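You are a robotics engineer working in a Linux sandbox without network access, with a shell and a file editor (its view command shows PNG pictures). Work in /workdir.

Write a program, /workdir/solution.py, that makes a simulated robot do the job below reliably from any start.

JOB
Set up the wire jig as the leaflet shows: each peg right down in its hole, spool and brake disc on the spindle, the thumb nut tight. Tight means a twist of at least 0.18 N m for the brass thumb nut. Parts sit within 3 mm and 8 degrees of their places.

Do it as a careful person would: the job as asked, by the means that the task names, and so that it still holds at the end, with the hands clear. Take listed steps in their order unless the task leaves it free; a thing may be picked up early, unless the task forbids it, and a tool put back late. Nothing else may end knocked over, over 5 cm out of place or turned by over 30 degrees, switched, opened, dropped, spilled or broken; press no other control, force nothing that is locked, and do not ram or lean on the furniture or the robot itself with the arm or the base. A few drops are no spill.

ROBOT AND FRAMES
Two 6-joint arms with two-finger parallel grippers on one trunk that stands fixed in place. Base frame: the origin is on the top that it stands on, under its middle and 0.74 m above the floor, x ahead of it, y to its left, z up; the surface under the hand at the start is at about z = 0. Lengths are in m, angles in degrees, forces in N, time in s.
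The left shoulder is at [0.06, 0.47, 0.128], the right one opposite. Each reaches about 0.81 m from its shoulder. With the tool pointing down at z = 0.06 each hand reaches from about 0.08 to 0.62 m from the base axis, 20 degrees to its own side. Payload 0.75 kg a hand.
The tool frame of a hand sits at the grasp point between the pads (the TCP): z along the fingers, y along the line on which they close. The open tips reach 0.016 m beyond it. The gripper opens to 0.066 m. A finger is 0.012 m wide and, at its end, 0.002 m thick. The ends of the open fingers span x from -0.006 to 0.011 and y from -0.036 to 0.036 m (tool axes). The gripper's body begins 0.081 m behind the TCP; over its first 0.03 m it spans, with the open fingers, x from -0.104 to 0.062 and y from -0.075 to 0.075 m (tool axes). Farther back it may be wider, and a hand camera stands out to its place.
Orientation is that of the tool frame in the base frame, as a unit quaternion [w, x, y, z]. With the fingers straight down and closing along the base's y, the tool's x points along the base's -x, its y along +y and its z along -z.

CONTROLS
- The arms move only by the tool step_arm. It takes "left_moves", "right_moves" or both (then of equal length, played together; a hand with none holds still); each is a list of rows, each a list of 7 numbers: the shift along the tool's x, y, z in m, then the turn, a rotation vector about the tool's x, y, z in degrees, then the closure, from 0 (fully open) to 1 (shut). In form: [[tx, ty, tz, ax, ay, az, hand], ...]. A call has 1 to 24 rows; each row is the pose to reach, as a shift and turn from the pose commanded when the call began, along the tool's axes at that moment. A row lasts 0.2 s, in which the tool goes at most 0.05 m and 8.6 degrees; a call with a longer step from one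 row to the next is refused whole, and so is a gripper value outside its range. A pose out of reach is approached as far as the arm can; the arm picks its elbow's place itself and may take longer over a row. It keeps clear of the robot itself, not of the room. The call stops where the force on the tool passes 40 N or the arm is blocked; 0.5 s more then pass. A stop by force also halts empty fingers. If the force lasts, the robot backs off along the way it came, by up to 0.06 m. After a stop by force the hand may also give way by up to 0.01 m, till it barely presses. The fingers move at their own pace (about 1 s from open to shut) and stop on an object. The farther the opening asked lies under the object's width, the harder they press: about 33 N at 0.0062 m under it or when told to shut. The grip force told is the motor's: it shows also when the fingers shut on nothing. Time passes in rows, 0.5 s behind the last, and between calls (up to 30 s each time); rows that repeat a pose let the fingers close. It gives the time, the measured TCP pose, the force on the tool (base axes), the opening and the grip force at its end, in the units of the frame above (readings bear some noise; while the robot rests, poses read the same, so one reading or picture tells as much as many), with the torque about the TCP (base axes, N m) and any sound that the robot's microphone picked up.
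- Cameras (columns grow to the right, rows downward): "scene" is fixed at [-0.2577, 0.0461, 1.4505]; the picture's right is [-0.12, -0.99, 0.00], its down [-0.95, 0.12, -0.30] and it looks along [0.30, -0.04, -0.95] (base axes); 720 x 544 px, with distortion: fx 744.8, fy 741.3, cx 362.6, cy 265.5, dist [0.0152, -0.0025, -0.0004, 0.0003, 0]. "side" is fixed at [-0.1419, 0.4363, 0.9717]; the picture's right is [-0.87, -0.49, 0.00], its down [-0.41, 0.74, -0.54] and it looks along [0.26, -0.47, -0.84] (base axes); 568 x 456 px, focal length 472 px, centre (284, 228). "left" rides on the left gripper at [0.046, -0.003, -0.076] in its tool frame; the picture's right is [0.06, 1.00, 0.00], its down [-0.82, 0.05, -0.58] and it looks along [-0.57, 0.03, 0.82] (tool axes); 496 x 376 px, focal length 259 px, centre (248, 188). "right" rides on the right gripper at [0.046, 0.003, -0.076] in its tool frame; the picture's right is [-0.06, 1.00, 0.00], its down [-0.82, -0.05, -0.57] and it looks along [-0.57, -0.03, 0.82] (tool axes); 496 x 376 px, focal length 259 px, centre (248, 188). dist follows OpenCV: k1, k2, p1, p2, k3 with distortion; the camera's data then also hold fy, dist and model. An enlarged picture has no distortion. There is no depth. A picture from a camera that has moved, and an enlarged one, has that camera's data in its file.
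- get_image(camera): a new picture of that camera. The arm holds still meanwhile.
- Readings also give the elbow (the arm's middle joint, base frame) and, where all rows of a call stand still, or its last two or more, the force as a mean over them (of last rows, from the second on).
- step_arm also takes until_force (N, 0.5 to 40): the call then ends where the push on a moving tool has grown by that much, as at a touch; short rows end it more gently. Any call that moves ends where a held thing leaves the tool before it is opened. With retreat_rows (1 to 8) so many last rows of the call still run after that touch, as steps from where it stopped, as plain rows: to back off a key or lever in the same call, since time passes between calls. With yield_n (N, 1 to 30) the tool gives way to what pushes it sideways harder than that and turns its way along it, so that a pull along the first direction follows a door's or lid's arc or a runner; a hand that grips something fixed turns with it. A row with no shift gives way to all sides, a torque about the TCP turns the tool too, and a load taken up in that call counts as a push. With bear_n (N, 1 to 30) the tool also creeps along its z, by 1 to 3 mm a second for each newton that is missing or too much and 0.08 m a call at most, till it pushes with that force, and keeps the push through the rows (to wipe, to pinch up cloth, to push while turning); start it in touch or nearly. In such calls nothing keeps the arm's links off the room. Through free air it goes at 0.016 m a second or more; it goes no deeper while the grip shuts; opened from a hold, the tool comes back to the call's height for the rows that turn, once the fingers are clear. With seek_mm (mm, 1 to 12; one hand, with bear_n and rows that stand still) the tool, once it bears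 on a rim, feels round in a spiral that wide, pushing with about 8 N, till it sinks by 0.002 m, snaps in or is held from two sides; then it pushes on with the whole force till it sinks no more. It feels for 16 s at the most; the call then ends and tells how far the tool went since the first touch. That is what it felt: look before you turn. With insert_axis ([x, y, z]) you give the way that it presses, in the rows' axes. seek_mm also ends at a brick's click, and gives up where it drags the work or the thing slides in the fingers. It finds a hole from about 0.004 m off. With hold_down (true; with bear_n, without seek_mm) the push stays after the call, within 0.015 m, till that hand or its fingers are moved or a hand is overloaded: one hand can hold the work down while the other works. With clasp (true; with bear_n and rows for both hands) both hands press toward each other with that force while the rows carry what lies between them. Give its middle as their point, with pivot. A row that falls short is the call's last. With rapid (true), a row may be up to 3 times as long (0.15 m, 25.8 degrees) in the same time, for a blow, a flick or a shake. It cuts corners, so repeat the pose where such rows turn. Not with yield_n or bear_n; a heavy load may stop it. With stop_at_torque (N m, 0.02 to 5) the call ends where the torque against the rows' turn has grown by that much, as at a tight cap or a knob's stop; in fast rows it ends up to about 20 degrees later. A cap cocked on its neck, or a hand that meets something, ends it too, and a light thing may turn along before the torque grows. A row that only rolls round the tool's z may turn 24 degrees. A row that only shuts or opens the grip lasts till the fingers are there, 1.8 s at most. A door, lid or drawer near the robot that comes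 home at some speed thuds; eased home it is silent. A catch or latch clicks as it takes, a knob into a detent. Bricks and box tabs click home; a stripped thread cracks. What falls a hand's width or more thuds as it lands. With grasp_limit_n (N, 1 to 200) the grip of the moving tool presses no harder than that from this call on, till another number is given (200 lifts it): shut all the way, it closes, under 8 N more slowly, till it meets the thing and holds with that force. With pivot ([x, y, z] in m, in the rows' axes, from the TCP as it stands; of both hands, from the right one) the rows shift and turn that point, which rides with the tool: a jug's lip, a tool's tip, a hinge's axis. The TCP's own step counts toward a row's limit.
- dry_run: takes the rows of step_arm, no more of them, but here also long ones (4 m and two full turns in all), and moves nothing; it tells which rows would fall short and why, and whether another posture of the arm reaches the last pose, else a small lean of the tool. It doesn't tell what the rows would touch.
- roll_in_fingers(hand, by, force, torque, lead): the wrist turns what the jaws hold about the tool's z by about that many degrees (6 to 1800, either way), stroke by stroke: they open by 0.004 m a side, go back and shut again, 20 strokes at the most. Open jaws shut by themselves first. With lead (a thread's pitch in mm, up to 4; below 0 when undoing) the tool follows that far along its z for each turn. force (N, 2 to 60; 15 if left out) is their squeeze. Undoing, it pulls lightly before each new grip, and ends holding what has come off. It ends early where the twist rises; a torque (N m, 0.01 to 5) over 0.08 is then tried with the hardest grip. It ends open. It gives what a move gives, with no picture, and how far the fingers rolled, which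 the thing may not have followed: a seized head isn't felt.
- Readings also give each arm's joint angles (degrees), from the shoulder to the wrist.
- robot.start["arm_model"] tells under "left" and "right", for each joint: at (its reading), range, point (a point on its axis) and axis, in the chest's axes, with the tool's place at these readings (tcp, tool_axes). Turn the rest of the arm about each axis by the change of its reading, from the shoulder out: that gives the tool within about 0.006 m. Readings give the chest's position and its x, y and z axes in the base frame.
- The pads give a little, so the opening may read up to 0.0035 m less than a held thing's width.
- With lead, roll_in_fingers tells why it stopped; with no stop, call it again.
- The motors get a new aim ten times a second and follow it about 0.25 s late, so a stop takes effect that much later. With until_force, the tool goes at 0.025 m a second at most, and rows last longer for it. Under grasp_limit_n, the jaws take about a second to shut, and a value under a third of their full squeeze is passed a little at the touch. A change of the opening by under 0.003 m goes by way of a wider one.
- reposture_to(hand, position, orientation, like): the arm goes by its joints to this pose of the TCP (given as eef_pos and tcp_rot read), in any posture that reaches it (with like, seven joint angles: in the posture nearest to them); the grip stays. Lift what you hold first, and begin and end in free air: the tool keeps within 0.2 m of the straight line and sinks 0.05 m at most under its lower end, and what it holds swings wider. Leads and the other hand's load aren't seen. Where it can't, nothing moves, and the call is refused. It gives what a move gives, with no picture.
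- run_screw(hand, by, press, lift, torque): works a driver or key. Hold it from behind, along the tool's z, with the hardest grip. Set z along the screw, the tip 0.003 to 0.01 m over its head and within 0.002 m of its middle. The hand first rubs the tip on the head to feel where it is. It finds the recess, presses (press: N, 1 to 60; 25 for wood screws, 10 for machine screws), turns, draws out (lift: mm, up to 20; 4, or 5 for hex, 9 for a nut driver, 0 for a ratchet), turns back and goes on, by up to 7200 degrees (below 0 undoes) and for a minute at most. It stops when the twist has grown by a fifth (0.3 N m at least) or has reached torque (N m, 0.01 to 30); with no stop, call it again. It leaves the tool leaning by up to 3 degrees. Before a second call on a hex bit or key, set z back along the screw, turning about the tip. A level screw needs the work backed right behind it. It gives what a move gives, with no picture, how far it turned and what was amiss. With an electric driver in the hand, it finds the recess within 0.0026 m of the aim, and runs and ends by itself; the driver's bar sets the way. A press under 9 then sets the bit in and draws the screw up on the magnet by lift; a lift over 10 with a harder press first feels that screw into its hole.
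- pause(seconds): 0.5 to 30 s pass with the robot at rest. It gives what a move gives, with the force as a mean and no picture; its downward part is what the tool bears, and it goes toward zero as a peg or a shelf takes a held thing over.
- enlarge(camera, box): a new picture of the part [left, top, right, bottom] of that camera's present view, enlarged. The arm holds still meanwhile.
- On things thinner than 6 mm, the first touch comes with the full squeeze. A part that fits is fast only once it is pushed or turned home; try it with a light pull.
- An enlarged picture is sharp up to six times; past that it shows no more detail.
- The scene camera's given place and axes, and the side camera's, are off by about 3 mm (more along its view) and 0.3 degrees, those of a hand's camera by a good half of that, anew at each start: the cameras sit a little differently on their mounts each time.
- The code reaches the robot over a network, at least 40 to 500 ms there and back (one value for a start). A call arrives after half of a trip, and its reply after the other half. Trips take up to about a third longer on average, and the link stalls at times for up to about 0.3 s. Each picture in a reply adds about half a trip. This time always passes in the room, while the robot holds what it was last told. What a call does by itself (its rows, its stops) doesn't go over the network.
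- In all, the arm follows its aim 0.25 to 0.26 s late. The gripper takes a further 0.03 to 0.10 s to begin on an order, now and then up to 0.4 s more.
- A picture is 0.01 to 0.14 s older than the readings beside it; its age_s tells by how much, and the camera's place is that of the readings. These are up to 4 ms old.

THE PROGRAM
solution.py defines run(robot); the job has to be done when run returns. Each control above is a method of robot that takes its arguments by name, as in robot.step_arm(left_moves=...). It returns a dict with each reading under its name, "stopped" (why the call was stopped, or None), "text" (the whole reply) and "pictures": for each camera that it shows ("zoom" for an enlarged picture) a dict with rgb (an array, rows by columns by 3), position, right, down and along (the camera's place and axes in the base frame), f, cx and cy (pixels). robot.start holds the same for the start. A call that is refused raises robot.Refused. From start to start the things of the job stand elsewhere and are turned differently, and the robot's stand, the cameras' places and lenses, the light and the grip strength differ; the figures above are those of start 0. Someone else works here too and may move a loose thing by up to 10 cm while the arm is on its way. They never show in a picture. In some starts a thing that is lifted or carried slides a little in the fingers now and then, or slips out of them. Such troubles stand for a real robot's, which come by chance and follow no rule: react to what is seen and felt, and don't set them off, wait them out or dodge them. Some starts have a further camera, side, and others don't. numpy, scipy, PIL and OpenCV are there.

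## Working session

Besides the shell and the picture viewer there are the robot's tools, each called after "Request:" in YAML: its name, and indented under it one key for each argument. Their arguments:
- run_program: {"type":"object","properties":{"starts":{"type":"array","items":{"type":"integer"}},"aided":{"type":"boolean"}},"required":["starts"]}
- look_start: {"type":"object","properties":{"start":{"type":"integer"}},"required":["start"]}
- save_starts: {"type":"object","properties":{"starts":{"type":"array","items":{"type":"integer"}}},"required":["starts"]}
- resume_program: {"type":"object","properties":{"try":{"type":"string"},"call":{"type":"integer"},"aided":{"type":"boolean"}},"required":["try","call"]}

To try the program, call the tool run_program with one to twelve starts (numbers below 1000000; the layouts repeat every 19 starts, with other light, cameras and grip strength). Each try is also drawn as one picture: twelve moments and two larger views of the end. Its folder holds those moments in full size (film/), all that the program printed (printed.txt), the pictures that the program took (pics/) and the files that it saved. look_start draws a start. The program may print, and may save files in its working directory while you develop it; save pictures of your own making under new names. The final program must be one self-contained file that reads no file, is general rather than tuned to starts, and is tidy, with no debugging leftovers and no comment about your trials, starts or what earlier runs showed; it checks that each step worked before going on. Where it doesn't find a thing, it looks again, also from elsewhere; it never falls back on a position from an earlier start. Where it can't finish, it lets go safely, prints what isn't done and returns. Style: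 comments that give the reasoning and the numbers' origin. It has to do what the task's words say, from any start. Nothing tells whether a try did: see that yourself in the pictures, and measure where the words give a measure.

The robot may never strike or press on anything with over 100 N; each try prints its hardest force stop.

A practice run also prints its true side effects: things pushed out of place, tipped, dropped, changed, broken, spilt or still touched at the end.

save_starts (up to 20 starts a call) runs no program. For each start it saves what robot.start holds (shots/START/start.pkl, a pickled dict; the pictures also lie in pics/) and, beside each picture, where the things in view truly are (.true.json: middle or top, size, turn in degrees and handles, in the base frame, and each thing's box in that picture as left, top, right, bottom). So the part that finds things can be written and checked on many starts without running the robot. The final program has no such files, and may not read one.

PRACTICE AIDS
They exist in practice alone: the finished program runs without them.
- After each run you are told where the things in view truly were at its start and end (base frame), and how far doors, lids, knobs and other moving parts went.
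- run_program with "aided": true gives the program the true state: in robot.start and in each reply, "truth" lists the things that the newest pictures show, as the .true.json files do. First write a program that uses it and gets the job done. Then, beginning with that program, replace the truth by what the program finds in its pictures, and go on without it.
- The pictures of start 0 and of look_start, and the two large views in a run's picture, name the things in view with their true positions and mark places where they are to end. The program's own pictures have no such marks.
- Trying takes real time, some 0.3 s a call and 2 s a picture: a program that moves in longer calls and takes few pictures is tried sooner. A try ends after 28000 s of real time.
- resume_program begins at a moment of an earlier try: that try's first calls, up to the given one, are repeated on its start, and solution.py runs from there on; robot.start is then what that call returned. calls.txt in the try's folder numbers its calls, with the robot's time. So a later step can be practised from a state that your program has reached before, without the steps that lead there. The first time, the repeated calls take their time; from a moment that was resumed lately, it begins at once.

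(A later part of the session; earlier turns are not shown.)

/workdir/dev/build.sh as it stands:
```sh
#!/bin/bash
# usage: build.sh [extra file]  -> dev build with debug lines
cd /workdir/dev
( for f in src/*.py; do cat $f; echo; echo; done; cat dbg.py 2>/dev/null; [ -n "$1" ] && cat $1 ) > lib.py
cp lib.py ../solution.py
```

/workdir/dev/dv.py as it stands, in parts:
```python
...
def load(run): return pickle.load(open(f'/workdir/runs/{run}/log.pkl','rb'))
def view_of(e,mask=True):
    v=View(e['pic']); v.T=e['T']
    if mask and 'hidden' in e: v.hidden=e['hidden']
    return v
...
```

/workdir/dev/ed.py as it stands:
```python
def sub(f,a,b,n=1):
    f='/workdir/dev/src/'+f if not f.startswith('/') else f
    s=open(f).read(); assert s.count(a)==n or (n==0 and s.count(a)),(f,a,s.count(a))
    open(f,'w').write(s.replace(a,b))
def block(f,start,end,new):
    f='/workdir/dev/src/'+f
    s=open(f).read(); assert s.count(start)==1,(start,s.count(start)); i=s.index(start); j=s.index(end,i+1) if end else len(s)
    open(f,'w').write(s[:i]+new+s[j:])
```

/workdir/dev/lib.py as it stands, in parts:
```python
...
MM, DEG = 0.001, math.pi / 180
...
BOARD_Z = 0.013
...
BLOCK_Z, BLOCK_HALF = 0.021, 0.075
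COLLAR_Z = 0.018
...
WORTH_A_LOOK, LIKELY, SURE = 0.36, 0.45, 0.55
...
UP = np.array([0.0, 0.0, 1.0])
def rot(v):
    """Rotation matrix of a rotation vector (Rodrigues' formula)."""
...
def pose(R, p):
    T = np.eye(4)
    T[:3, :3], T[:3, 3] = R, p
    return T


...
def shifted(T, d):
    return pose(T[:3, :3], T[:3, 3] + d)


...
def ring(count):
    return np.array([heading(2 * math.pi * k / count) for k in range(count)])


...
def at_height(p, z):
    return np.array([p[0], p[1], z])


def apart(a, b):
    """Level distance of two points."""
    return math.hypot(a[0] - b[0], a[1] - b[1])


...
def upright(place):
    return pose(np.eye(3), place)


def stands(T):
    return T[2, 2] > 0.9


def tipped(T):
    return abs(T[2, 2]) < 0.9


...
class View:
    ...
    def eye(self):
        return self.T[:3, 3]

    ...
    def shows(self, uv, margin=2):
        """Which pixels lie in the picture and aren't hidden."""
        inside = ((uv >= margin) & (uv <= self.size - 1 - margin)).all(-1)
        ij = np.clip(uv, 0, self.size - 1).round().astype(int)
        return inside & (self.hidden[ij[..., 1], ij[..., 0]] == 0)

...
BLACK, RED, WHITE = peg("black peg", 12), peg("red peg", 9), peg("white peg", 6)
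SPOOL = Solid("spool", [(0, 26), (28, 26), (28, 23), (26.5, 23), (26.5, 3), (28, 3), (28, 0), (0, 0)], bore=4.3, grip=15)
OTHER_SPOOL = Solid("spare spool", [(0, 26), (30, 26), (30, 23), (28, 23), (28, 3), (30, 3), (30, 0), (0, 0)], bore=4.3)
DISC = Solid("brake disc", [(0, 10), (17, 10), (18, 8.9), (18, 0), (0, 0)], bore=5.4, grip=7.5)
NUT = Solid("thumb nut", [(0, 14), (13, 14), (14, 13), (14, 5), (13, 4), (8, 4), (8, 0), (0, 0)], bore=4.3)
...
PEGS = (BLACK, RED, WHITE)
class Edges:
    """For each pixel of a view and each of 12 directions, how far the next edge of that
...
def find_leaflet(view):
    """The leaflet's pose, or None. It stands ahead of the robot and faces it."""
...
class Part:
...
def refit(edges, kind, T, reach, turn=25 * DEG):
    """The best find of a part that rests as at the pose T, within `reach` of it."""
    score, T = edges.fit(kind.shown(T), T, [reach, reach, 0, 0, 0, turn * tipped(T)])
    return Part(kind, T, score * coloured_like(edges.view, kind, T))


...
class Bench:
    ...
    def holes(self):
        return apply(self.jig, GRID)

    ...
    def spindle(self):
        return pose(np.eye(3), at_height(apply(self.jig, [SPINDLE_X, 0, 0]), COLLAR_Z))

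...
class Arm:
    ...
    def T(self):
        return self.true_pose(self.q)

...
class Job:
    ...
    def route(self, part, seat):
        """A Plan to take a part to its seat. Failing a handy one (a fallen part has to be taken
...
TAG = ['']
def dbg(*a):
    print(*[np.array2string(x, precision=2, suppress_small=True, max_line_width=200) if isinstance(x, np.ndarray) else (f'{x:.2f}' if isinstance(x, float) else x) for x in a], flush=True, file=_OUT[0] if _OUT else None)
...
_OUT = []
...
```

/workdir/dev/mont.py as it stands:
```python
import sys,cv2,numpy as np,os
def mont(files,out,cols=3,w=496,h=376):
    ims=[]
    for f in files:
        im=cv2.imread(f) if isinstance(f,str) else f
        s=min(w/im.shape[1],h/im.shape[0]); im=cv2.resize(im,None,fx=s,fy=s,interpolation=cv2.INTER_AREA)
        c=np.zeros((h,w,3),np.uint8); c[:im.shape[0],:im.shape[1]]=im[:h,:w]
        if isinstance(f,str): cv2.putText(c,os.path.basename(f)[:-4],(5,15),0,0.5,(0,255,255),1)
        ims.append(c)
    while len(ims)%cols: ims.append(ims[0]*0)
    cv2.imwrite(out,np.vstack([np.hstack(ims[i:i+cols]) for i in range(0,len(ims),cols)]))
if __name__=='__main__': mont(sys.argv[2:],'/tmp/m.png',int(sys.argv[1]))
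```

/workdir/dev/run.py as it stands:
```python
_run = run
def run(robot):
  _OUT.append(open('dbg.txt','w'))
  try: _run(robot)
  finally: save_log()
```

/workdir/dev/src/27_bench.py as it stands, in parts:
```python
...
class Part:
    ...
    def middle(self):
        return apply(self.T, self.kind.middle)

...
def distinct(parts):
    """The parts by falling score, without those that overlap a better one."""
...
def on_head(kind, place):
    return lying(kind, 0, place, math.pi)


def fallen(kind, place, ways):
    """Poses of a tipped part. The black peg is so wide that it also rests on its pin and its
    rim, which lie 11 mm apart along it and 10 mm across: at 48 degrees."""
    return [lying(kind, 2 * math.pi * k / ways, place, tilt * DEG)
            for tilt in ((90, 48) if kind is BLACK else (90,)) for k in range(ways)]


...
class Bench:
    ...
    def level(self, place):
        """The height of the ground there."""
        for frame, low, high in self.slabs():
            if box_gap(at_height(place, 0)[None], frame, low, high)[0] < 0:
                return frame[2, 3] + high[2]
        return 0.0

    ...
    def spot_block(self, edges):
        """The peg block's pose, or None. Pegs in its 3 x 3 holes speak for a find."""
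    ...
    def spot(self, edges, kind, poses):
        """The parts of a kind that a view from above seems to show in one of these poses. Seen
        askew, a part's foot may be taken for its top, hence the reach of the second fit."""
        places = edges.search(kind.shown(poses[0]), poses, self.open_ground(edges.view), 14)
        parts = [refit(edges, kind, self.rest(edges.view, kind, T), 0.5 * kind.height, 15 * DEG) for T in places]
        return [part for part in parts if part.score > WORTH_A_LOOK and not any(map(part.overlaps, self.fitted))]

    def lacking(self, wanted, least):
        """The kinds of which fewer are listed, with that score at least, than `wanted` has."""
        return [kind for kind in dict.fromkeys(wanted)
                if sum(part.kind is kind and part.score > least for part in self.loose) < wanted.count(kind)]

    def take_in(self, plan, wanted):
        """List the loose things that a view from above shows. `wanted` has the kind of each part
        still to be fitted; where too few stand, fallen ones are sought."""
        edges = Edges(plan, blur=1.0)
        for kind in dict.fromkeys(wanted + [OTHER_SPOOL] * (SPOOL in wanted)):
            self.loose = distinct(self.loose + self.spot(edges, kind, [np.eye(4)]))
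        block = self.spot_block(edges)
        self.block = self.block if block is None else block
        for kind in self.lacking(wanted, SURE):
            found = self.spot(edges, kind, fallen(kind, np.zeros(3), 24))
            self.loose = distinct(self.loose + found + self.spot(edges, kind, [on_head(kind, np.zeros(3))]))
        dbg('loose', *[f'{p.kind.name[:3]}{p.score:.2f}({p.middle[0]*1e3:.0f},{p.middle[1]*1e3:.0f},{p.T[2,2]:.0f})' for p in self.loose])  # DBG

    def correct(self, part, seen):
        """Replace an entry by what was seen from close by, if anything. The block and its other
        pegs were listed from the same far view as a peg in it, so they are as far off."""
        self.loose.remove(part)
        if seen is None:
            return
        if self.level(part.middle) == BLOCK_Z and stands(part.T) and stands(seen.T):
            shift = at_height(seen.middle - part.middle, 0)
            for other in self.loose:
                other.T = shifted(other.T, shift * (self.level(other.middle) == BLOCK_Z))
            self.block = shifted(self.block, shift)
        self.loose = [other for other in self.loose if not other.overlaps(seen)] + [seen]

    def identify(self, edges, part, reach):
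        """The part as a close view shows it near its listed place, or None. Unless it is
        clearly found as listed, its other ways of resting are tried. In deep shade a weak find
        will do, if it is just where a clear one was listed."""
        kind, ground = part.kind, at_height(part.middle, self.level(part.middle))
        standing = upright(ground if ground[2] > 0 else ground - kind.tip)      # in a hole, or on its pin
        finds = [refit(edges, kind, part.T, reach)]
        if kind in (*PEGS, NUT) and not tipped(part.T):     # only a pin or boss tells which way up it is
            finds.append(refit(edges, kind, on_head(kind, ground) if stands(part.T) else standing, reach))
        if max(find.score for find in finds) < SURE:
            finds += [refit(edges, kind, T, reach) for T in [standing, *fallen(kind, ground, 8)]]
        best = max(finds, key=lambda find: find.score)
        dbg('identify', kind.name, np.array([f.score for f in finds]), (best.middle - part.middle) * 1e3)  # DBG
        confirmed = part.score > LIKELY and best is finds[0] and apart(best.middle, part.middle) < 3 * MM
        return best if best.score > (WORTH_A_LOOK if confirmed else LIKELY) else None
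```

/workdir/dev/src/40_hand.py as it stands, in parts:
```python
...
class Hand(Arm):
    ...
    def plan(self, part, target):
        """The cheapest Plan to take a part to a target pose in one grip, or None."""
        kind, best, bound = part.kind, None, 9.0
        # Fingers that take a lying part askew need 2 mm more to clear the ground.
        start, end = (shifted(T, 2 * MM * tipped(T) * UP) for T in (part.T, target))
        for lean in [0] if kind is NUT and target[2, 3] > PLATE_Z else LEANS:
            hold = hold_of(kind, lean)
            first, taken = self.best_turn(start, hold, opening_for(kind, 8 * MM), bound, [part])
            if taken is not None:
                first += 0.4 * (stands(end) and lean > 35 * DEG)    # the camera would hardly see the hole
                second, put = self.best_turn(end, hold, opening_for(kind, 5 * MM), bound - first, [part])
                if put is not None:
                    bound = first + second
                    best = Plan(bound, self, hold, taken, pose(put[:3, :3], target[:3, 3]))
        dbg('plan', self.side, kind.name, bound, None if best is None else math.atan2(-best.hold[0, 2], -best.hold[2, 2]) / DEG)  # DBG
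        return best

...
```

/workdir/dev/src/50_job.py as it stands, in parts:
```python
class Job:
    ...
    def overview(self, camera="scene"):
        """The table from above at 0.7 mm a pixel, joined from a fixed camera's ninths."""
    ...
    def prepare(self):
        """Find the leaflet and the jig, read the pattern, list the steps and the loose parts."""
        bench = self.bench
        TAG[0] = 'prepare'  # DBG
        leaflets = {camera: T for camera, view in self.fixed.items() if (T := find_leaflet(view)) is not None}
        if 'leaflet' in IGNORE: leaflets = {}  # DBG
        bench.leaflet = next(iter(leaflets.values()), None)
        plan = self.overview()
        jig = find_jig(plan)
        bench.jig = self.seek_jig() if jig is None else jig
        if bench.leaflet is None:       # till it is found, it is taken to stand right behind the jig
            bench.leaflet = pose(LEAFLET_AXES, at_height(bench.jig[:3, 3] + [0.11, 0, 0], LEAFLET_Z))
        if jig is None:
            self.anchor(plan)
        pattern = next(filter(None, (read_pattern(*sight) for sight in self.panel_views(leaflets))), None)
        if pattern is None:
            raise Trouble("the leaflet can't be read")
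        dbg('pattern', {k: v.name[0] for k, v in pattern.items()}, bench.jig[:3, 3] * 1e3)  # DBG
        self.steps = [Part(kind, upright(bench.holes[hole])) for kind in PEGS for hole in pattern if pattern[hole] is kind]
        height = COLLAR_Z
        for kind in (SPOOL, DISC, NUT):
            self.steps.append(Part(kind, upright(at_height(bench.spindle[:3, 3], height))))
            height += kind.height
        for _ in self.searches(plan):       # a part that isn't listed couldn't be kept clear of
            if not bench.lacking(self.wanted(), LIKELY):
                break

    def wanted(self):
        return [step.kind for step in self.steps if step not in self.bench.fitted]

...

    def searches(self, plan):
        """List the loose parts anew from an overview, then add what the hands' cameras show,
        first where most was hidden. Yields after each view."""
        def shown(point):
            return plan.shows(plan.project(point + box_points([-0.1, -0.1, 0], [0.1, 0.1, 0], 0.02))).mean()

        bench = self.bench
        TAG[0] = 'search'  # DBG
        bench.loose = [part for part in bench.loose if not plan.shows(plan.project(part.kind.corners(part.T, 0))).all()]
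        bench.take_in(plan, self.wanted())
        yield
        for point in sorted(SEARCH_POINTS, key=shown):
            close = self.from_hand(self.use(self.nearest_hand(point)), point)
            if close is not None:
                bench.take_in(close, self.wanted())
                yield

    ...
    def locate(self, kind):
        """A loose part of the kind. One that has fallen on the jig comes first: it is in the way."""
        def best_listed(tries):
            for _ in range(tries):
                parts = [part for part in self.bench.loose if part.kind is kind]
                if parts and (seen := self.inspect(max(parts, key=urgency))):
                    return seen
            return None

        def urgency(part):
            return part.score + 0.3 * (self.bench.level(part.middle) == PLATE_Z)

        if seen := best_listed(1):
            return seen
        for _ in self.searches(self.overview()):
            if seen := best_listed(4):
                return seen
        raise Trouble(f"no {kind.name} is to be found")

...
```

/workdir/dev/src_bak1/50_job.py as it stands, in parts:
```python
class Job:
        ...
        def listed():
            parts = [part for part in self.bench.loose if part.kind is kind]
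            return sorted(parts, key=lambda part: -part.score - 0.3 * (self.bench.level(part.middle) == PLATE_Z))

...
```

View /tmp/m.png

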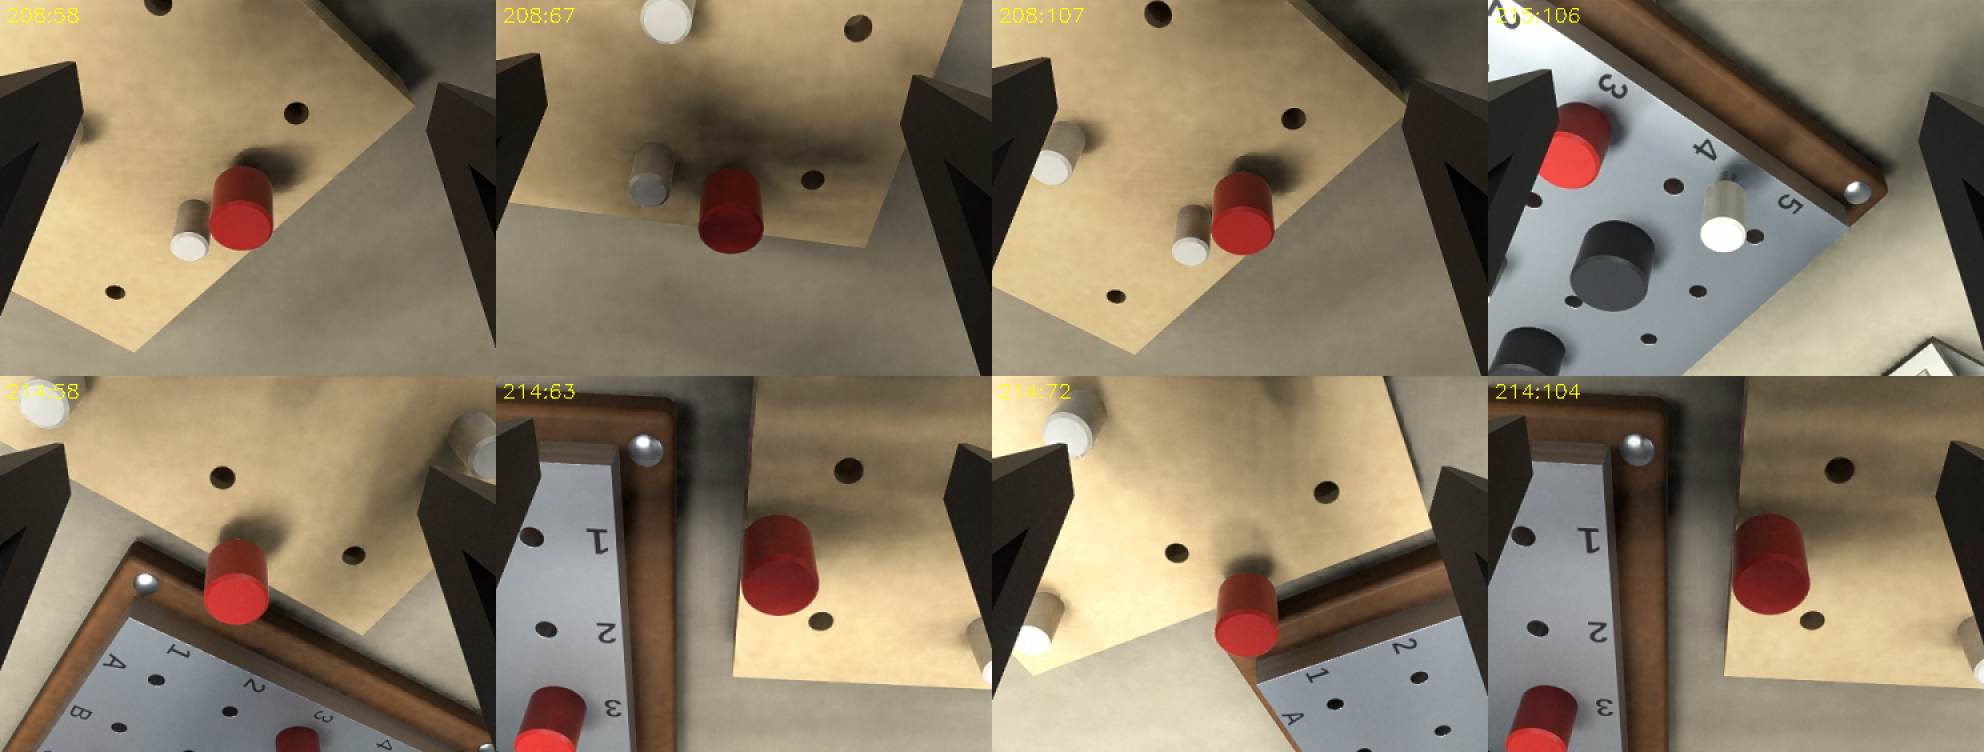

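```bash
cd /workdir/dev; nproc; cat > b1.py <<'E'
from dv import *
import glob,os
from multiprocessing import Pool
K={k.name:k for k in (*PEGS,SPOOL,DISC,NUT)}
def one(run):
    out=[]
    L=[e for e in load(run) if e['kind'] in('pic','scene')]
    for k,e in enumerate(L):
        if e['tag']=='locate' and e.get('part','').endswith('peg') and stands(e['guess']):
            v=view_of(e); kind=K[e['part']]; T=e['guess']
            E=Edges(v,np.clip(0.25*MM*v.f[0]/np.linalg.norm(T[:3,3]-v.eye),1.2,2.2))
            f=[refit(E,kind,shifted(T,dz*MM*UP),.014) for dz in (-10,-5,0,5,11)]
            out.append((run,k,kind.name,T[:3,3]*1e3,[p.score for p in f],[apart(p.middle,T[:3,3])*1e3 for p in f]))
    return out
if __name__=='__main__':
    runs=[os.path.basename(d) for d in sorted(glob.glob('/workdir/runs/0[12][903]_*')) if os.path.basename(d)[:3] in('019','020','023')]
    R=sum(Pool(4).map(one,runs),[]); pickle.dump(R,open('/tmp/b1.pkl','wb'))
    for kind in ('black peg','red peg','white peg'):
        S=np.array([r[4] for r in R if r[2]==kind]); m=S.max(1)>.45
        print(kind,len(S),m.sum(),np.median(S[m],0),'pct of (in - pin)',np.percentile(S[m,2]-S[m,4],[0,5,10,25,50]))
    for r in R:
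        if max(r[4])>.4 and r[4][2]-max(r[4][4],r[4][0])<.12: print(r[0],r[1],r[2],r[3].round(),np.array(r[4]),np.array(r[5]).round())
E
time python3 b1.py
```

```text
2
black peg 49 48 [0.43 0.59 0.66 0.44 0.3 ] pct of (in - pin) [0.25 0.28 0.3  0.33 0.37]
red peg 93 92 [0.45 0.61 0.64 0.48 0.35] pct of (in - pin) [-0.38 -0.34 -0.31  0.21  0.31]
white peg 112 105 [0.42 0.52 0.64 0.55 0.39] pct of (in - pin) [-0.33  0.05  0.14  0.19  0.24]
019_start5 29 red peg [292. 221.  21.] [0.46 0.6  0.51 0.38 0.31] [ 5.  2.  2.  6. 10.]
019_start5 36 red peg [241. 122.  21.] [0.43 0.61 0.55 0.36 0.38] [ 6.  3.  1.  4. 10.]
019_start5 43 red peg [192. 172.  21.] [0.45 0.59 0.54 0.34 0.32] [ 6.  3.  0.  5. 10.]
019_start9 57 white peg [275. 169.  21.] [0.35 0.45 0.51 0.59 0.41] [7. 4. 1. 3. 7.]
020_start191 42 red peg [176. 313.  21.] [0.51 0.65 0.62 0.42 0.4 ] [8. 4. 1. 3. 9.]
020_start204 50 white peg [ 97. 308.  21.] [0.31 0.43 0.35 0.3  0.27] [9. 5. 3. 3. 7.]
020_start205 14 black peg [411. 349.  21.] [0.37 0.56 0.49 0.33 0.24] [ 6.  3.  3.  6. 10.]
020_start205 65 white peg [425. 302.  21.] [0.43 0.51 0.53 0.47 0.35] [6. 3. 1. 5. 9.]
023_start207 83 white peg [252. 219.  21.] [0.33 0.46 0.44 0.48 0.41] [6. 3. 1. 4. 9.]
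023_start207 102 white peg [237. 288.  21.] [0.35 0.42 0.51 0.5  0.4 ] [6. 3. 1. 4. 9.]
023_start207 118 white peg [183. 204.  21.] [0.34 0.39 0.45 0.49 0.42] [5. 2. 2. 5. 9.]
023_start208 58 red peg [312. 283.  21.] [0.34 0.36 0.37 0.56 0.61] [12.  9.  7.  5.  5.]
023_start208 67 red peg [308. 280.  21.] [0.28 0.33 0.34 0.5  0.59] [12.  8.  6.  3.  2.]
023_start208 98 red peg [312. 282.  21.] [0.17 0.31 0.34 0.59 0.66] [ 5. 14. 12.  8.  5.]
023_start208 107 red peg [308. 280.  21.] [0.32 0.37 0.39 0.62 0.66] [14. 10.  8.  4.  1.]
023_start208 134 red peg [312. 283.  21.] [0.19 0.31 0.32 0.61 0.65] [ 7. 14. 12.  8.  5.]
023_start208 143 red peg [308. 281.  21.] [0.32 0.36 0.41 0.58 0.65] [13. 10.  8.  4.  1.]
023_start208 169 red peg [312. 282.  21.] [0.28 0.3  0.33 0.42 0.53] [12.  4.  1.  2.  6.]
023_start208 178 red peg [308. 280.  21.] [0.28 0.28 0.41 0.62 0.68] [14. 12.  8.  5.  0.]
023_start211 56 red peg [298. 149.  21.] [0.42 0.33 0.25 0.24 0.16] [ 4.  7.  8. 11. 14.]
023_start214 58 red peg [263. 118.  21.] [0.26 0.29 0.36 0.48 0.65] [11.  8.  6.  3.  3.]
023_start214 63 red peg [267. 110.  21.] [0.25 0.26 0.28 0.45 0.6 ] [11. 10. 10. 10. 11.]
023_start214 72 red peg [265. 125.  21.] [0.14 0.16 0.27 0.47 0.64] [10.  7. 16. 14.  9.]
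023_start214 99 red peg [263. 118.  21.] [0.27 0.27 0.34 0.45 0.69] [11.  8.  6.  2.  3.]
023_start214 104 red peg [268. 110.  21.] [0.28 0.31 0.31 0.42 0.66] [11. 10. 10. 10. 11.]
023_start214 113 red peg [265. 125.  21.] [0.19 0.14 0.29 0.48 0.63] [ 9.  5. 17. 13.  8.]
023_start214 135 red peg [262. 118.  21.] [0.29 0.32 0.37 0.46 0.63] [11.  7.  5.  2.  3.]
023_start214 140 red peg [267. 111.  21.] [0.26 0.28 0.32 0.48 0.66] [10.  9.  9.  9. 11.]
023_start214 149 red peg [265. 125.  21.] [0.17 0.15 0.28 0.49 0.66] [10.  7. 16. 14.  9.]
023_start214 171 red peg [263. 117.  21.] [0.29 0.32 0.33 0.45 0.62] [11.  7.  5.  2.  3.]
023_start214 176 red peg [268. 111.  21.] [0.26 0.27 0.31 0.39 0.6 ] [11. 11.  9. 10. 11.]
023_start214 185 red peg [265. 125.  21.] [0.17 0.16 0.34 0.52 0.68] [ 9.  6. 17. 13.  8.]
023_start215 106 white peg [269. 163.  26.] [0.31 0.3  0.33 0.38 0.56] [15. 12.  9.  6.  3.]
023_start215 141 white peg [269. 163.  26.] [0.24 0.29 0.41 0.52 0.73] [ 6. 14. 12.  8.  4.]
023_start215 175 white peg [269. 163.  26.] [0.32 0.38 0.36 0.46 0.59] [15. 12.  9.  6.  4.]
023_start215 211 white peg [269. 163.  26.] [0.33 0.32 0.29 0.36 0.51] [15. 12.  9.  6.  3.]
real	0m49.506s
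user	1m28.459s
sys	0m2.950s
```

```bash
cd /workdir/dev; grep -n "^==\|DROP\|TROUBLE\|^loose\|^identify" ../runs/023_start214/dbg.txt | cut -c1-260 | head -60; tail -8 ../runs/023_start214/printed.txt
```

```text
11:loose bla0.79(294,135,1) red0.79(194,186,1) red0.78(244,135,1) red0.77(295,235,1) bla0.76(245,236,1) spo0.72(139,-193,1) whi0.72(294,185,1) whi0.71(193,136,1) whi0.66(244,186,1) whi0.63(194,236,1) bra0.62(325,-250,1) thu0.58(475,-414,1) whi0.37(235,87,1)
12:== black peg 0 16.10
19:identify black peg [0.73 0.51] [-0.28  0.22  0.  ]
32:== black peg 0 107.60
33:identify black peg [0.66 0.49] [-0.43 -0.2   0.  ]
45:== red peg 0 149.30
46:identify red peg [0.7  0.49] [-0.35  0.15  0.  ]
58:== red peg 0 190.30
59:identify red peg [0.67 0.47] [0.07 0.19 0.  ]
64:DROP red peg [301.01  76.04  89.87]
65:TROUBLE dropped (test)
66:== red peg 1 220.70
71:identify red peg [0.68 0.49] [-0.03 -0.05  0.  ]
83:== red peg 0 278.00
88:loose spo0.73(139,-194,1) whi0.69(244,186,1) red0.69(263,118,1) whi0.66(294,185,1) whi0.63(194,136,1) bra0.61(326,-250,1) whi0.60(194,236,1) thu0.58(475,-414,1) whi0.36(235,87,1)
89:identify red peg [0.36 0.3  0.36 0.21 0.17 0.21 0.23 0.07 0.15 0.21 0.27] [ 1.58 -5.3   0.  ]
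94:loose spo0.73(139,-194,1) whi0.69(194,136,1) whi0.69(244,186,1) whi0.66(294,185,1) bra0.61(326,-250,1) whi0.60(194,236,1) thu0.58(475,-414,1) red0.44(267,110,1) whi0.36(235,87,1)
95:identify red peg [0.28 0.2  0.25 0.15 0.08 0.   0.08 0.16 0.13 0.   0.18] [1.91 9.34 0.  ]
100:loose spo0.73(139,-194,1) whi0.70(194,136,1) whi0.69(244,186,1) whi0.66(294,185,1) bra0.61(326,-250,1) whi0.61(195,236,1) thu0.58(475,-414,1) whi0.36(235,87,1)
105:loose spo0.73(139,-194,1) whi0.70(194,136,1) whi0.69(244,186,1) whi0.66(294,185,1) bra0.61(326,-250,1) whi0.61(195,236,1) thu0.58(475,-414,1) red0.56(265,125,1) whi0.36(235,87,1)
106:identify red peg [0.27 0.24 0.27 0.09 0.21 0.18 0.28 0.14 0.19 0.12 0.22] [-3.54 -4.88 -0.  ]
117:loose spo0.73(139,-194,1) whi0.70(194,136,1) whi0.69(244,186,1) whi0.66(294,185,1) bra0.61(326,-250,1) whi0.61(195,236,1) thu0.58(475,-414,1) whi0.36(235,87,1)
122:loose spo0.73(139,-194,1) bra0.72(324,-251,1) whi0.70(194,136,1) whi0.69(244,186,1) whi0.66(294,185,1) whi0.61(195,236,1) thu0.58(475,-414,1) whi0.36(235,87,1)
123:TROUBLE no red peg is to be found
124:== red peg 1 424.30
133:loose spo0.73(139,-193,1) red0.69(263,118,1) whi0.69(244,186,1) whi0.69(294,185,1) bra0.63(325,-250,1) whi0.63(195,236,1) whi0.62(194,136,1) thu0.59(475,-414,1) whi0.37(236,87,1)
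134:identify red peg [0.34 0.32 0.34 0.19 0.19 0.29 0.26 0.23 0.28 0.24 0.2 ] [ 1.71 -5.7   0.  ]
139:loose spo0.73(139,-193,1) whi0.69(244,186,1) whi0.69(294,185,1) whi0.67(194,136,1) bra0.63(325,-250,1) whi0.63(195,236,1) thu0.59(475,-414,1) red0.38(268,110,1) whi0.37(236,87,1)
140:identify red peg [0.31 0.25 0.28 0.12 0.08 0.   0.11 0.2  0.1  0.   0.17] [-1.03  9.54  0.  ]
145:loose spo0.73(139,-193,1) whi0.72(194,136,1) whi0.69(244,186,1) whi0.69(294,185,1) bra0.63(325,-250,1) whi0.63(195,236,1) thu0.59(475,-414,1) whi0.37(236,87,1)
150:loose spo0.73(139,-193,1) whi0.72(194,136,1) whi0.69(244,186,1) whi0.69(294,185,1) bra0.63(325,-250,1) whi0.63(195,236,1) red0.62(265,125,1) thu0.59(475,-414,1) whi0.37(236,87,1)
151:identify red peg [0.29 0.22 0.29 0.22 0.25 0.24 0.21 0.23 0.19 0.14 0.09] [ -9.26 -13.99   0.  ]
156:loose spo0.73(139,-193,1) whi0.72(194,136,1) whi0.69(244,186,1) whi0.69(294,185,1) bra0.63(325,-250,1) whi0.63(195,236,1) thu0.59(475,-414,1) whi0.37(236,87,1)
161:loose spo0.73(139,-193,1) whi0.72(194,136,1) bra0.70(323,-251,1) whi0.69(244,186,1) whi0.69(294,185,1) whi0.63(195,236,1) thu0.59(475,-414,1) whi0.37(236,87,1)
162:TROUBLE no red peg is to be found
163:== red peg 2 568.20
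172:loose spo0.72(139,-193,1) red0.69(262,118,1) whi0.68(244,186,1) whi0.66(294,185,1) whi0.66(195,236,1) whi0.64(193,135,1) bra0.61(325,-250,1) thu0.59(475,-414,1)
173:identify red peg [0.37 0.31 0.37 0.17 0.03 0.26 0.26 0.22 0.16 0.23 0.25] [ 1.71 -5.09  0.  ]
178:loose spo0.72(139,-193,1) whi0.68(244,186,1) whi0.66(294,185,1) whi0.66(195,236,1) whi0.64(193,135,1) bra0.61(325,-250,1) thu0.59(475,-414,1) red0.39(267,111,1)
179:identify red peg [0.32 0.31 0.32 0.32 0.16 0.   0.16 0.31 0.18 0.   0.17] [1.88 8.74 0.  ]
184:loose spo0.72(139,-193,1) whi0.68(193,136,1) whi0.68(244,186,1) whi0.66(294,185,1) whi0.66(195,236,1) bra0.61(325,-250,1) thu0.59(475,-414,1)
189:loose spo0.72(139,-193,1) whi0.68(193,136,1) whi0.68(244,186,1) whi0.66(294,185,1) whi0.66(195,236,1) bra0.61(325,-250,1) thu0.59(475,-414,1) red0.59(265,125,1)
190:identify red peg [0.28 0.26 0.28 0.17 0.19 0.22 0.25 0.14 0.16 0.11 0.2 ] [ -8.52 -13.26   0.  ]
195:loose spo0.72(139,-193,1) whi0.68(193,136,1) whi0.68(244,186,1) whi0.66(294,185,1) whi0.66(195,236,1) bra0.61(325,-250,1) thu0.59(475,-414,1)
200:loose spo0.72(139,-193,1) bra0.68(324,-251,1) whi0.68(193,136,1) whi0.68(244,186,1) whi0.66(294,185,1) whi0.66(195,236,1) thu0.59(475,-414,1)
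201:TROUBLE no red peg is to be found
202:== red peg 3 712.70
211:loose spo0.73(139,-193,1) whi0.70(244,186,1) red0.69(263,117,1) whi0.69(294,185,1) whi0.63(194,136,1) bra0.61(325,-250,1) whi0.60(194,236,1) thu0.59(475,-414,1) whi0.36(236,87,1)
212:identify red peg [0.33 0.31 0.33 0.18 0.21 0.26 0.23 0.02 0.04 0.25 0.18] [ 1.61 -5.11  0.  ]
217:loose spo0.73(139,-193,1) whi0.70(244,186,1) whi0.69(294,185,1) whi0.63(194,136,1) bra0.61(325,-250,1) whi0.60(194,236,1) thu0.59(475,-414,1) red0.38(268,111,1) whi0.36(236,87,1)
218:identify red peg [0.31 0.29 0.31 0.29 0.2  0.   0.02 0.32 0.23 0.   0.17] [ 0.08  9.15 -0.  ]
223:loose spo0.73(139,-193,1) whi0.70(244,186,1) whi0.69(294,185,1) whi0.67(193,136,1) bra0.61(325,-250,1) whi0.60(194,236,1) thu0.59(475,-414,1) whi0.36(236,87,1)
228:loose spo0.73(139,-193,1) whi0.70(244,186,1) whi0.69(294,185,1) whi0.67(193,136,1) red0.66(265,125,1) bra0.61(325,-250,1) whi0.60(194,236,1) thu0.59(475,-414,1) whi0.36(236,87,1)
229:identify red peg [0.34 0.27 0.34 0.15 0.23 0.22 0.23 0.11 0.2  0.17 0.11] [ -9.84 -13.98   0.  ]
234:loose spo0.73(138,-194,1) whi0.70(244,186,1) whi0.69(294,185,1) whi0.67(193,136,1) bra0.61(325,-250,1) whi0.60(194,236,1) thu0.59(475,-414,1) whi0.36(236,87,1)
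239:loose bra0.73(324,-251,1) spo0.73(138,-194,1) whi0.70(244,186,1) whi0.69(294,185,1) whi0.67(193,136,1) whi0.60(194,236,1) thu0.59(475,-414,1) whi0.36(236,87,1)
240:TROUBLE no red peg is to be found
241:== white peg 0 853.40
242:identify white peg [0.72 0.46] [0.11 0.21 0.  ]
247:DROP white peg [287.3   71.52  92.78]
Trouble: dropped (test).
Trouble: no red peg is to be found.
Trouble: no red peg is to be found.
Trouble: no red peg is to be found.
Trouble: no red peg is to be found.
Trouble: dropped (test).
Trouble: dropped (test).
Not done: red peg
```

```bash
cd /workdir/dev; python3 - <<'E'
from ed import *
block('27_bench.py','    def take_in(','    def correct(','''    def take_in(self, plan, wanted, elusive=()):
        """List the loose things that a view from above shows. `wanted` has the kind of each part
        still to be fitted. Fallen ones are sought where too few stand, and of `elusive` kinds."""
        edges = Edges(plan, blur=1.0)
        for kind in dict.fromkeys(wanted + [OTHER_SPOOL] * (SPOOL in wanted)):
            self.loose = distinct(self.loose + self.spot(edges, kind, [np.eye(4)]))
        block = self.spot_block(edges)
        self.block = self.block if block is None else block
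        for kind in dict.fromkeys([*self.lacking(wanted, SURE), *elusive]):
            found = self.spot(edges, kind, fallen(kind, np.zeros(3), 24))
            self.loose = distinct(self.loose + found + self.spot(edges, kind, [on_head(kind, np.zeros(3))]))
        dbg('loose', *[f'{p.kind.name[:3]}{p.score:.2f}({p.middle[0]*1e3:.0f},{p.middle[1]*1e3:.0f},{p.T[2,2]:.0f})' for p in self.loose])  # DBG

''')
sub('27_bench.py',"if self.level(part.middle) == BLOCK_Z and stands(part.T) and stands(seen.T):","if self.level(part.middle) == BLOCK_Z and all(stands(T) and abs(T[2, 3] - BLOCK_Z) < MM for T in (part.T, seen.T)):")
block('27_bench.py','    def identify(',None,'''    def identify(self, edges, part, reach):
        """The part as a close view shows it near its listed place, or None. A far view doesn't
        tell which way up a peg or nut is, whether a peg is in a hole or balanced on its pin (it
        looks 6 % larger then), or on which side of a step a part is, so all of these are tried.
        In deep shade a weak find will do, if it is just where a clear one was listed."""
        kind, poses = part.kind, [part.T]
        levels = {self.level(place) for place in part.middle + 0.5 * reach * ring(6)}
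        grounds = [at_height(part.middle, z) for z in levels]
        for ground in grounds:
            poses += [upright(ground - kind.tip)] + [on_head(kind, ground)] * (kind in (*PEGS, NUT))
            poses += [upright(ground)] * (kind in PEGS and ground[2] > BOARD_Z + MM)
        finds = [refit(edges, kind, T, reach) for T in poses]
        if max(find.score for find in finds) < SURE or tipped(part.T):
            finds += [refit(edges, kind, T, reach) for ground in grounds for T in fallen(kind, ground, 8)]
        best = max(finds, key=lambda find: find.score + 0.04 * (find is finds[0]))
        dbg('identify', kind.name, np.array([f.score for f in finds]), (best.middle - part.middle) * 1e3, best.T[2, 2], best.T[2, 3] * 1e3)  # DBG
        confirmed = part.score > LIKELY and best is finds[0] and apart(best.middle, part.middle) < 3 * MM
        return best if best.score > (WORTH_A_LOOK if confirmed else LIKELY) else None
''')
sub('50_job.py','def searches(self, plan):','def searches(self, plan, sought=None):')
sub('50_job.py','''        bench = self.bench
        TAG[0] = 'search'  # DBG
''','''        def take_in(view):      # a standing look-alike that fails from close by mustn't hide a fallen part
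            bench.take_in(view, self.wanted(), [sought] * (self.misses > 1))

        bench = self.bench
        TAG[0] = 'search'  # DBG
''')
sub('50_job.py','''        bench.take_in(plan, self.wanted())
        yield''','''        take_in(plan)
        yield''')
sub('50_job.py','bench.take_in(close, self.wanted())','take_in(close)')
sub('50_job.py','self.searches(self.overview())','self.searches(self.overview(), kind)')
E
./build.sh run.py; ls ../shots | head -50 | tr '\n' ' '; cat a25.py a24.py; cat ../shots/0/pics/*scene.true.json | head -c 1500
```

```text
0 1 10 109 11 111 114 12 13 130 14 15 16 17 18 19 2 20 3 33 35 38 39 4 5 52 54 57 58 6 7 71 73 76 8 9 90 92 95 from dv import *
L=[e for e in load('016_start3') if e['kind'] in('pic','scene')]
for k in (58,72,77,82):
    e=L[k]; v=view_of(e); T=e['guess']
    E=Edges(v,np.clip(0.25*MM*v.f[0]/np.linalg.norm(T[:3,3]-v.eye),1.2,2.2))
    for z in (.004,.0075,.011):
        s,F=E.fit(BLACK.head,upright([.175,.183,z]),[.014,.014,0,.3,.3,0]); print(k,z,'%.2f'%s,F[:3,3]*1e3,F[:3,2])
from dv import *
import glob,os
P=box_points([-.25,-.15,.03],[.15,.15,.95],.006); bad=np.zeros(len(P)); n=np.zeros(len(P))
for s in sorted(map(int,os.listdir('../shots'))):
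    S=pickle.load(open(f'/workdir/shots/{s}/start.pkl','rb'))
    for cam in ('scene',):
        v=View(S['pictures'][cam]); g=v.rgb.astype(np.float32); m=((g[...,2]>g[...,0]*0.98)|(g.mean(2)<45)).astype(np.uint8); m=cv2.morphologyEx(m,cv2.MORPH_CLOSE,np.ones((7,7),np.uint8))
        uv=v.project(P); sh=v.shows(uv)&((P-v.eye)@v.T[:3,2]>.05); ij=np.clip(uv,0,v.size-1).round().astype(int)
        bad+=sh&(m[ij[:,1],ij[:,0]]==0); n+=sh
ok=(n>12)&(bad<=0.15*n)
Q=P[ok]
for z in np.arange(.03,.9,.03):
    k=np.abs(Q[:,2]-z)<.004
    if k.any(): print('%.2f'%z,Q[k].min(0)[:2]*1e3,Q[k].max(0)[:2]*1e3,k.sum())
{"time_s": 0.0, "things": [{"name": "large black peg", "centre": [0.145, 0.293, 0.025], "size": [0.024, 0.024, 0.029], "yaw": -115.0, "tilt": 0, "foot_top_z": [0.01, 0.039], "box": [207, 293, 222, 307]}, {"name": "large black peg", "centre": [0.149, 0.181, 0.025], "size": [0.024, 0.024, 0.029], "yaw": -115.0, "tilt": 0, "foot_top_z": [0.01, 0.039], "box": [265, 284, 278, 299]}, {"name": "medium red peg", "centre": [0.078, 0.268, 0.025], "size": [0.018, 0.018, 0.029], "yaw": -115.0, "tilt": 0, "foot_top_z": [0.01, 0.039], "box": [224, 326, 235, 336]}, {"name": "medium red peg", "centre": [0.19, 0.272, 0.025], "size": [0.018, 0.018, 0.029], "yaw": -115.0, "tilt": 0, "foot_top_z": [0.01, 0.039], "box": [218, 271, 229, 282]}, {"name": "medium red peg", "centre": [0.103, 0.202, 0.025], "size": [0.018, 0.018, 0.029], "yaw": -115.0, "tilt": 0, "foot_top_z": [0.01, 0.039], "box": [257, 309, 267, 321]}, {"name": "small white peg", "centre": [0.099, 0.314, 0.025], "size": [0.012, 0.012, 0.029], "yaw": -115.0, "tilt": 0, "foot_top_z": [0.01, 0.039], "box": [201, 319, 209, 327]}, {"name": "small white peg", "centre": [0.169, 0.227, 0.025], "size": [0.012, 0.012, 0.029], "yaw": -115.0,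 "tilt": 0, "foot_top_z": [0.01, 0.039], "box": [244, 280, 251, 289]}, {"name": "small white peg", "centre": [0.058, 0.223, 0.025], "size": [0.012, 0.012, 0.029], "yaw": -115.0, "tilt": 0, "foot_top_z": [0.01, 0.039], "box": [250, 335, 257, 343]}, {"name": "small white peg", "centre": [0.124, 0.248, 0.025], 
```

```bash
cd /workdir/dev; python3 - <<'E'
from ed import *
sub('50_job.py','def searches(self, plan, sought=None):','def searches(self, plan, sought=()):')
sub('50_job.py','[sought] * (self.misses > 1))','sought if self.misses > 1 else ())')
sub('50_job.py','self.searches(self.overview(), kind)','self.searches(self.overview(), [kind])')
sub('40_hand.py','''        # Fingers that take a lying part askew need 2 mm more to clear the ground.
        start, end = (shifted(T, 2 * MM * tipped(T) * UP) for T in (part.T, target))''','''        # Fingers that take a fallen part askew need 2 mm more to clear the ground.
        start, end = (shifted(T, 2 * MM * (not stands(T)) * UP) for T in (part.T, target))''')
E
./build.sh run.py; python3 - <<'E'
import json,glob
d=json.load(open(glob.glob('/workdir/shots/0/pics/*scene.true.json')[0]))
for t in d['things'][9:]: print({k:v for k,v in t.items() if k!='box'})
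E
cat > fake.py <<'E'
from dv import *
import json,glob,lib
class R: pass
def job_at(s,done=True):
    r=R(); r.start=pickle.load(open(f'/workdir/shots/{s}/start.pkl','rb')); J=Job(r); B=J.bench
    th=json.load(open(glob.glob(f'/workdir/shots/{s}/pics/*scene.true.json')[0]))['things']
    B.leaflet=find_leaflet(J.fixed['scene'])
    if B.leaflet is None: B.leaflet=find_leaflet(J.fixed['side'])
    return J,B,th
E
```

```text
{'name': 'jig wire spool', 'centre': [0.017, -0.218, 0.013], 'size': [0.056, 0.056, 0.026], 'yaw': -88.0, 'tilt': 0, 'foot_top_z': [0.0, 0.026]}
{'name': 'brake disc', 'centre': [0.195, -0.263, 0.005], 'size': [0.036, 0.036, 0.01], 'yaw': 74.0, 'tilt': 0, 'foot_top_z': [0.0, 0.01]}
{'name': 'brass thumb nut', 'centre': [0.122, -0.251, 0.007], 'size': [0.028, 0.028, 0.014], 'yaw': 94.0, 'tilt': 0, 'foot_top_z': [0.0, 0.014]}
{'name': 'brass wire spool', 'centre': [0.48, -0.545, 0.013], 'size': [0.06, 0.06, 0.026], 'yaw': -90.0, 'tilt': 0, 'foot_top_z': [0.0, 0.026]}
{'name': 'copper wire spool', 'centre': [0.51, -0.465, 0.013], 'size': [0.06, 0.06, 0.026], 'yaw': -90.0, 'tilt': 0, 'foot_top_z': [0.0, 0.026]}
{'name': 'peg block', 'centre': [0.124, 0.248, 0.011], 'size': [0.15, 0.15, 0.021], 'yaw': -115.0, 'tilt': 0, 'foot_top_z': [0.0, 0.021]}
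{'name': 'leaflet', 'centre': [0.463, -0.013, 0.133], 'size': [0.42, 0.193, 0.265], 'yaw': -89.0, 'tilt': 0, 'foot_top_z': [0.0, 0.265]}
```

```bash
cd /workdir/dev; cat >> fake.py <<'E'
import re,os
def scene(run):
    s=int(run.split('start')[1])%19; J,B,th=job_at(s)
    l=[l for l in open(f'/workdir/runs/{run}/dbg.txt') if l.startswith('jig')][-1]
    n=[float(v) for v in re.findall(r'-?\d+\.?\d*',l)]; B.jig=pose(rot([0,0,n[-1]*DEG]),np.array(n[-4:-1])*MM)
    b=[t for t in th if t['name']=='peg block'][0]; B.block=pose(rot([0,0,b['yaw']*DEG]),at_height(b['centre'],BLOCK_Z))
    pat={16:BLACK,18:BLACK,10:RED,14:RED,2:RED,22:WHITE,12:WHITE,6:WHITE,8:WHITE}
    J.steps=[Part(k,upright(B.holes[h])) for h,k in pat.items()]; z=COLLAR_Z
    for k in (SPOOL,DISC,NUT): J.steps.append(Part(k,upright(at_height(B.spindle[:3,3],z)))); z+=k.height
    return J,B,th
E
cat > b2.py <<'E'
from fake import *
import time
lib._OUT.append(open('/dev/null','w'))
for run in ['020_start191','020_start193','020_start196','020_start201','023_start208','023_start214']:
    J,B,th=scene(run); B.fitted=J.steps[:11]; seat=J.steps[11]
    n=[t for t in th if 'nut' in t['name']][0]['centre']; sp=B.spindle[:3,3]
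    for f in (0,.4,.75):
        p=at_height(np.array(n)*(1-f)+sp*f,0); p[2]=B.level(p)
        part=Part(NUT,on_head(NUT,p)); out=[]; t=time.time()
        for k in range(4):
            B.loose=[part]
            try: P=J.route(part,seat.T)
            except Trouble as e: out.append(str(e)); break
            if P is None: out.append('None'); break
            out.append(f"{P.hand.side[0]} c{P.cost:.1f} lean{math.atan2(-P.hold[0,2],-P.hold[2,2])/DEG:.0f} ->{(P.put[:3,3]*1e3).round()} zz{P.put[2,2]:.1f}")
            if np.allclose(P.put[:3,3],seat.T[:3,3]): break
            part=Part(NUT,P.put)
        print(run,(p*1e3).round(),' | '.join(out),'%.0fs'%(time.time()-t))
E
time python3 b2.py
```

```text
020_start191 [ 326. -271.    0.] r c3.3 lean140 ->[ 398. -335.   14.] zz0.0 | r c3.0 lean-40 ->[ 290. -340.    0.] zz1.0 | r c0.0 lean-0 ->[ 220. -138.   54.] zz1.0 6s
020_start191 [ 283. -218.    0.] r c3.7 lean140 ->[ 215. -293.   14.] zz0.0 | r c2.6 lean-40 ->[ 328. -340.    0.] zz1.0 | r c0.0 lean-0 ->[ 220. -138.   54.] zz1.0 6s
020_start191 [ 246. -171.   13.] r c3.3 lean140 ->[ 246. -300.   14.] zz0.0 | r c3.2 lean-40 ->[ 365. -340.    0.] zz1.0 | r c0.1 lean-0 ->[ 220. -138.   54.] zz1.0 7s
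020_start193 [ 208. -432.    0.] r c2.8 lean140 ->[ 252. -347.   14.] zz0.0 | r c3.1 lean-40 ->[ 365. -340.    0.] zz1.0 | r c0.1 lean-0 ->[ 269. -145.   54.] zz1.0 4s
020_start193 [ 232. -317.    0.] r c3.0 lean140 ->[ 365. -347.   14.] zz0.0 | r c2.9 lean-40 ->[ 252. -340.    0.] zz1.0 | r c0.0 lean-0 ->[ 269. -145.   54.] zz1.0 5s
020_start193 [ 254. -217.    0.] r c3.2 lean140 ->[ 328. -307.   14.] zz0.0 | r c3.0 lean-40 ->[ 215. -300.    0.] zz1.0 | r c0.0 lean-0 ->[ 269. -145.   54.] zz1.0 7s
020_start196 [ 215. -211.    0.] r c3.0 lean140 ->[ 290. -307.   14.] zz0.0 | r c3.1 lean-40 ->[ 215. -220.    0.] zz1.0 | r c0.0 lean-0 ->[230. -43.  54.] zz1.0 6s
020_start196 [ 221. -144.    0.] r c3.6 lean140 ->[ 145. -215.   14.] zz0.0 | r c2.4 lean-40 ->[ 215. -300.    0.] zz1.0 | r c0.1 lean-0 ->[230. -43.  54.] zz1.0 8s
020_start196 [226. -85.   0.] the thumb nut can't be reached as it lies 7s
020_start201 [ 194. -308.    0.] r c2.8 lean140 ->[ 290. -267.   14.] zz0.0 | r c3.0 lean-40 ->[ 215. -340.    0.] zz1.0 | r c0.1 lean-0 ->[220. -92.  54.] zz1.0 4s
020_start201 [ 204. -222.    0.] r c3.5 lean140 ->[ 297. -300.   14.] zz0.0 | r c2.5 lean-40 ->[ 178. -300.    0.] zz1.0 | r c0.1 lean-0 ->[220. -92.  54.] zz1.0 6s
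020_start201 [ 213. -146.    0.] r c4.5 lean140 ->[ 215. -253.   14.] zz0.0 | r c2.6 lean-40 ->[ 290. -340.    0.] zz1.0 | r c0.0 lean-0 ->[220. -92.  54.] zz1.0 8s
023_start208 [ 401. -385.    0.] r c2.8 lean140 ->[ 320. -300.   14.] zz0.0 | r c3.2 lean-40 ->[ 215. -300.    0.] zz1.0 | r c0.0 lean-0 ->[ 272. -149.   54.] zz1.0 5s
023_start208 [ 350. -290.    0.] r c3.0 lean140 ->[ 252. -347.   14.] zz0.0 | r c3.2 lean-40 ->[ 365. -340.    0.] zz1.0 | r c0.1 lean-0 ->[ 272. -149.   54.] zz1.0 5s
023_start208 [ 304. -208.    0.] r c3.4 lean140 ->[ 246. -300.   14.] zz0.0 | r c3.3 lean-40 ->[ 365. -300.    0.] zz1.0 | r c0.0 lean-0 ->[ 272. -149.   54.] zz1.0 6s
023_start214 [ 468. -422.    0.] r c3.2 lean140 ->[ 407. -345.   14.] zz0.0 | r c2.6 lean-40 ->[ 290. -340.    0.] zz1.0 | r c0.0 lean-0 ->[ 330. -137.   54.] zz1.0 5s
023_start214 [ 413. -308.    0.] r c2.8 lean140 ->[ 283. -300.   14.] zz0.0 | r c3.2 lean-40 ->[ 178. -300.    0.] zz1.0 | r c0.1 lean-0 ->[ 330. -137.   54.] zz1.0 5s
023_start214 [ 365. -208.    0.] r c3.2 lean140 ->[ 283. -300.   14.] zz0.0 | r c3.2 lean-40 ->[ 178. -300.    0.] zz1.0 | r c0.1 lean-0 ->[ 330. -137.   54.] zz1.0 6s
real	2m18.452s
user	2m17.148s
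sys	0m0.542s
```

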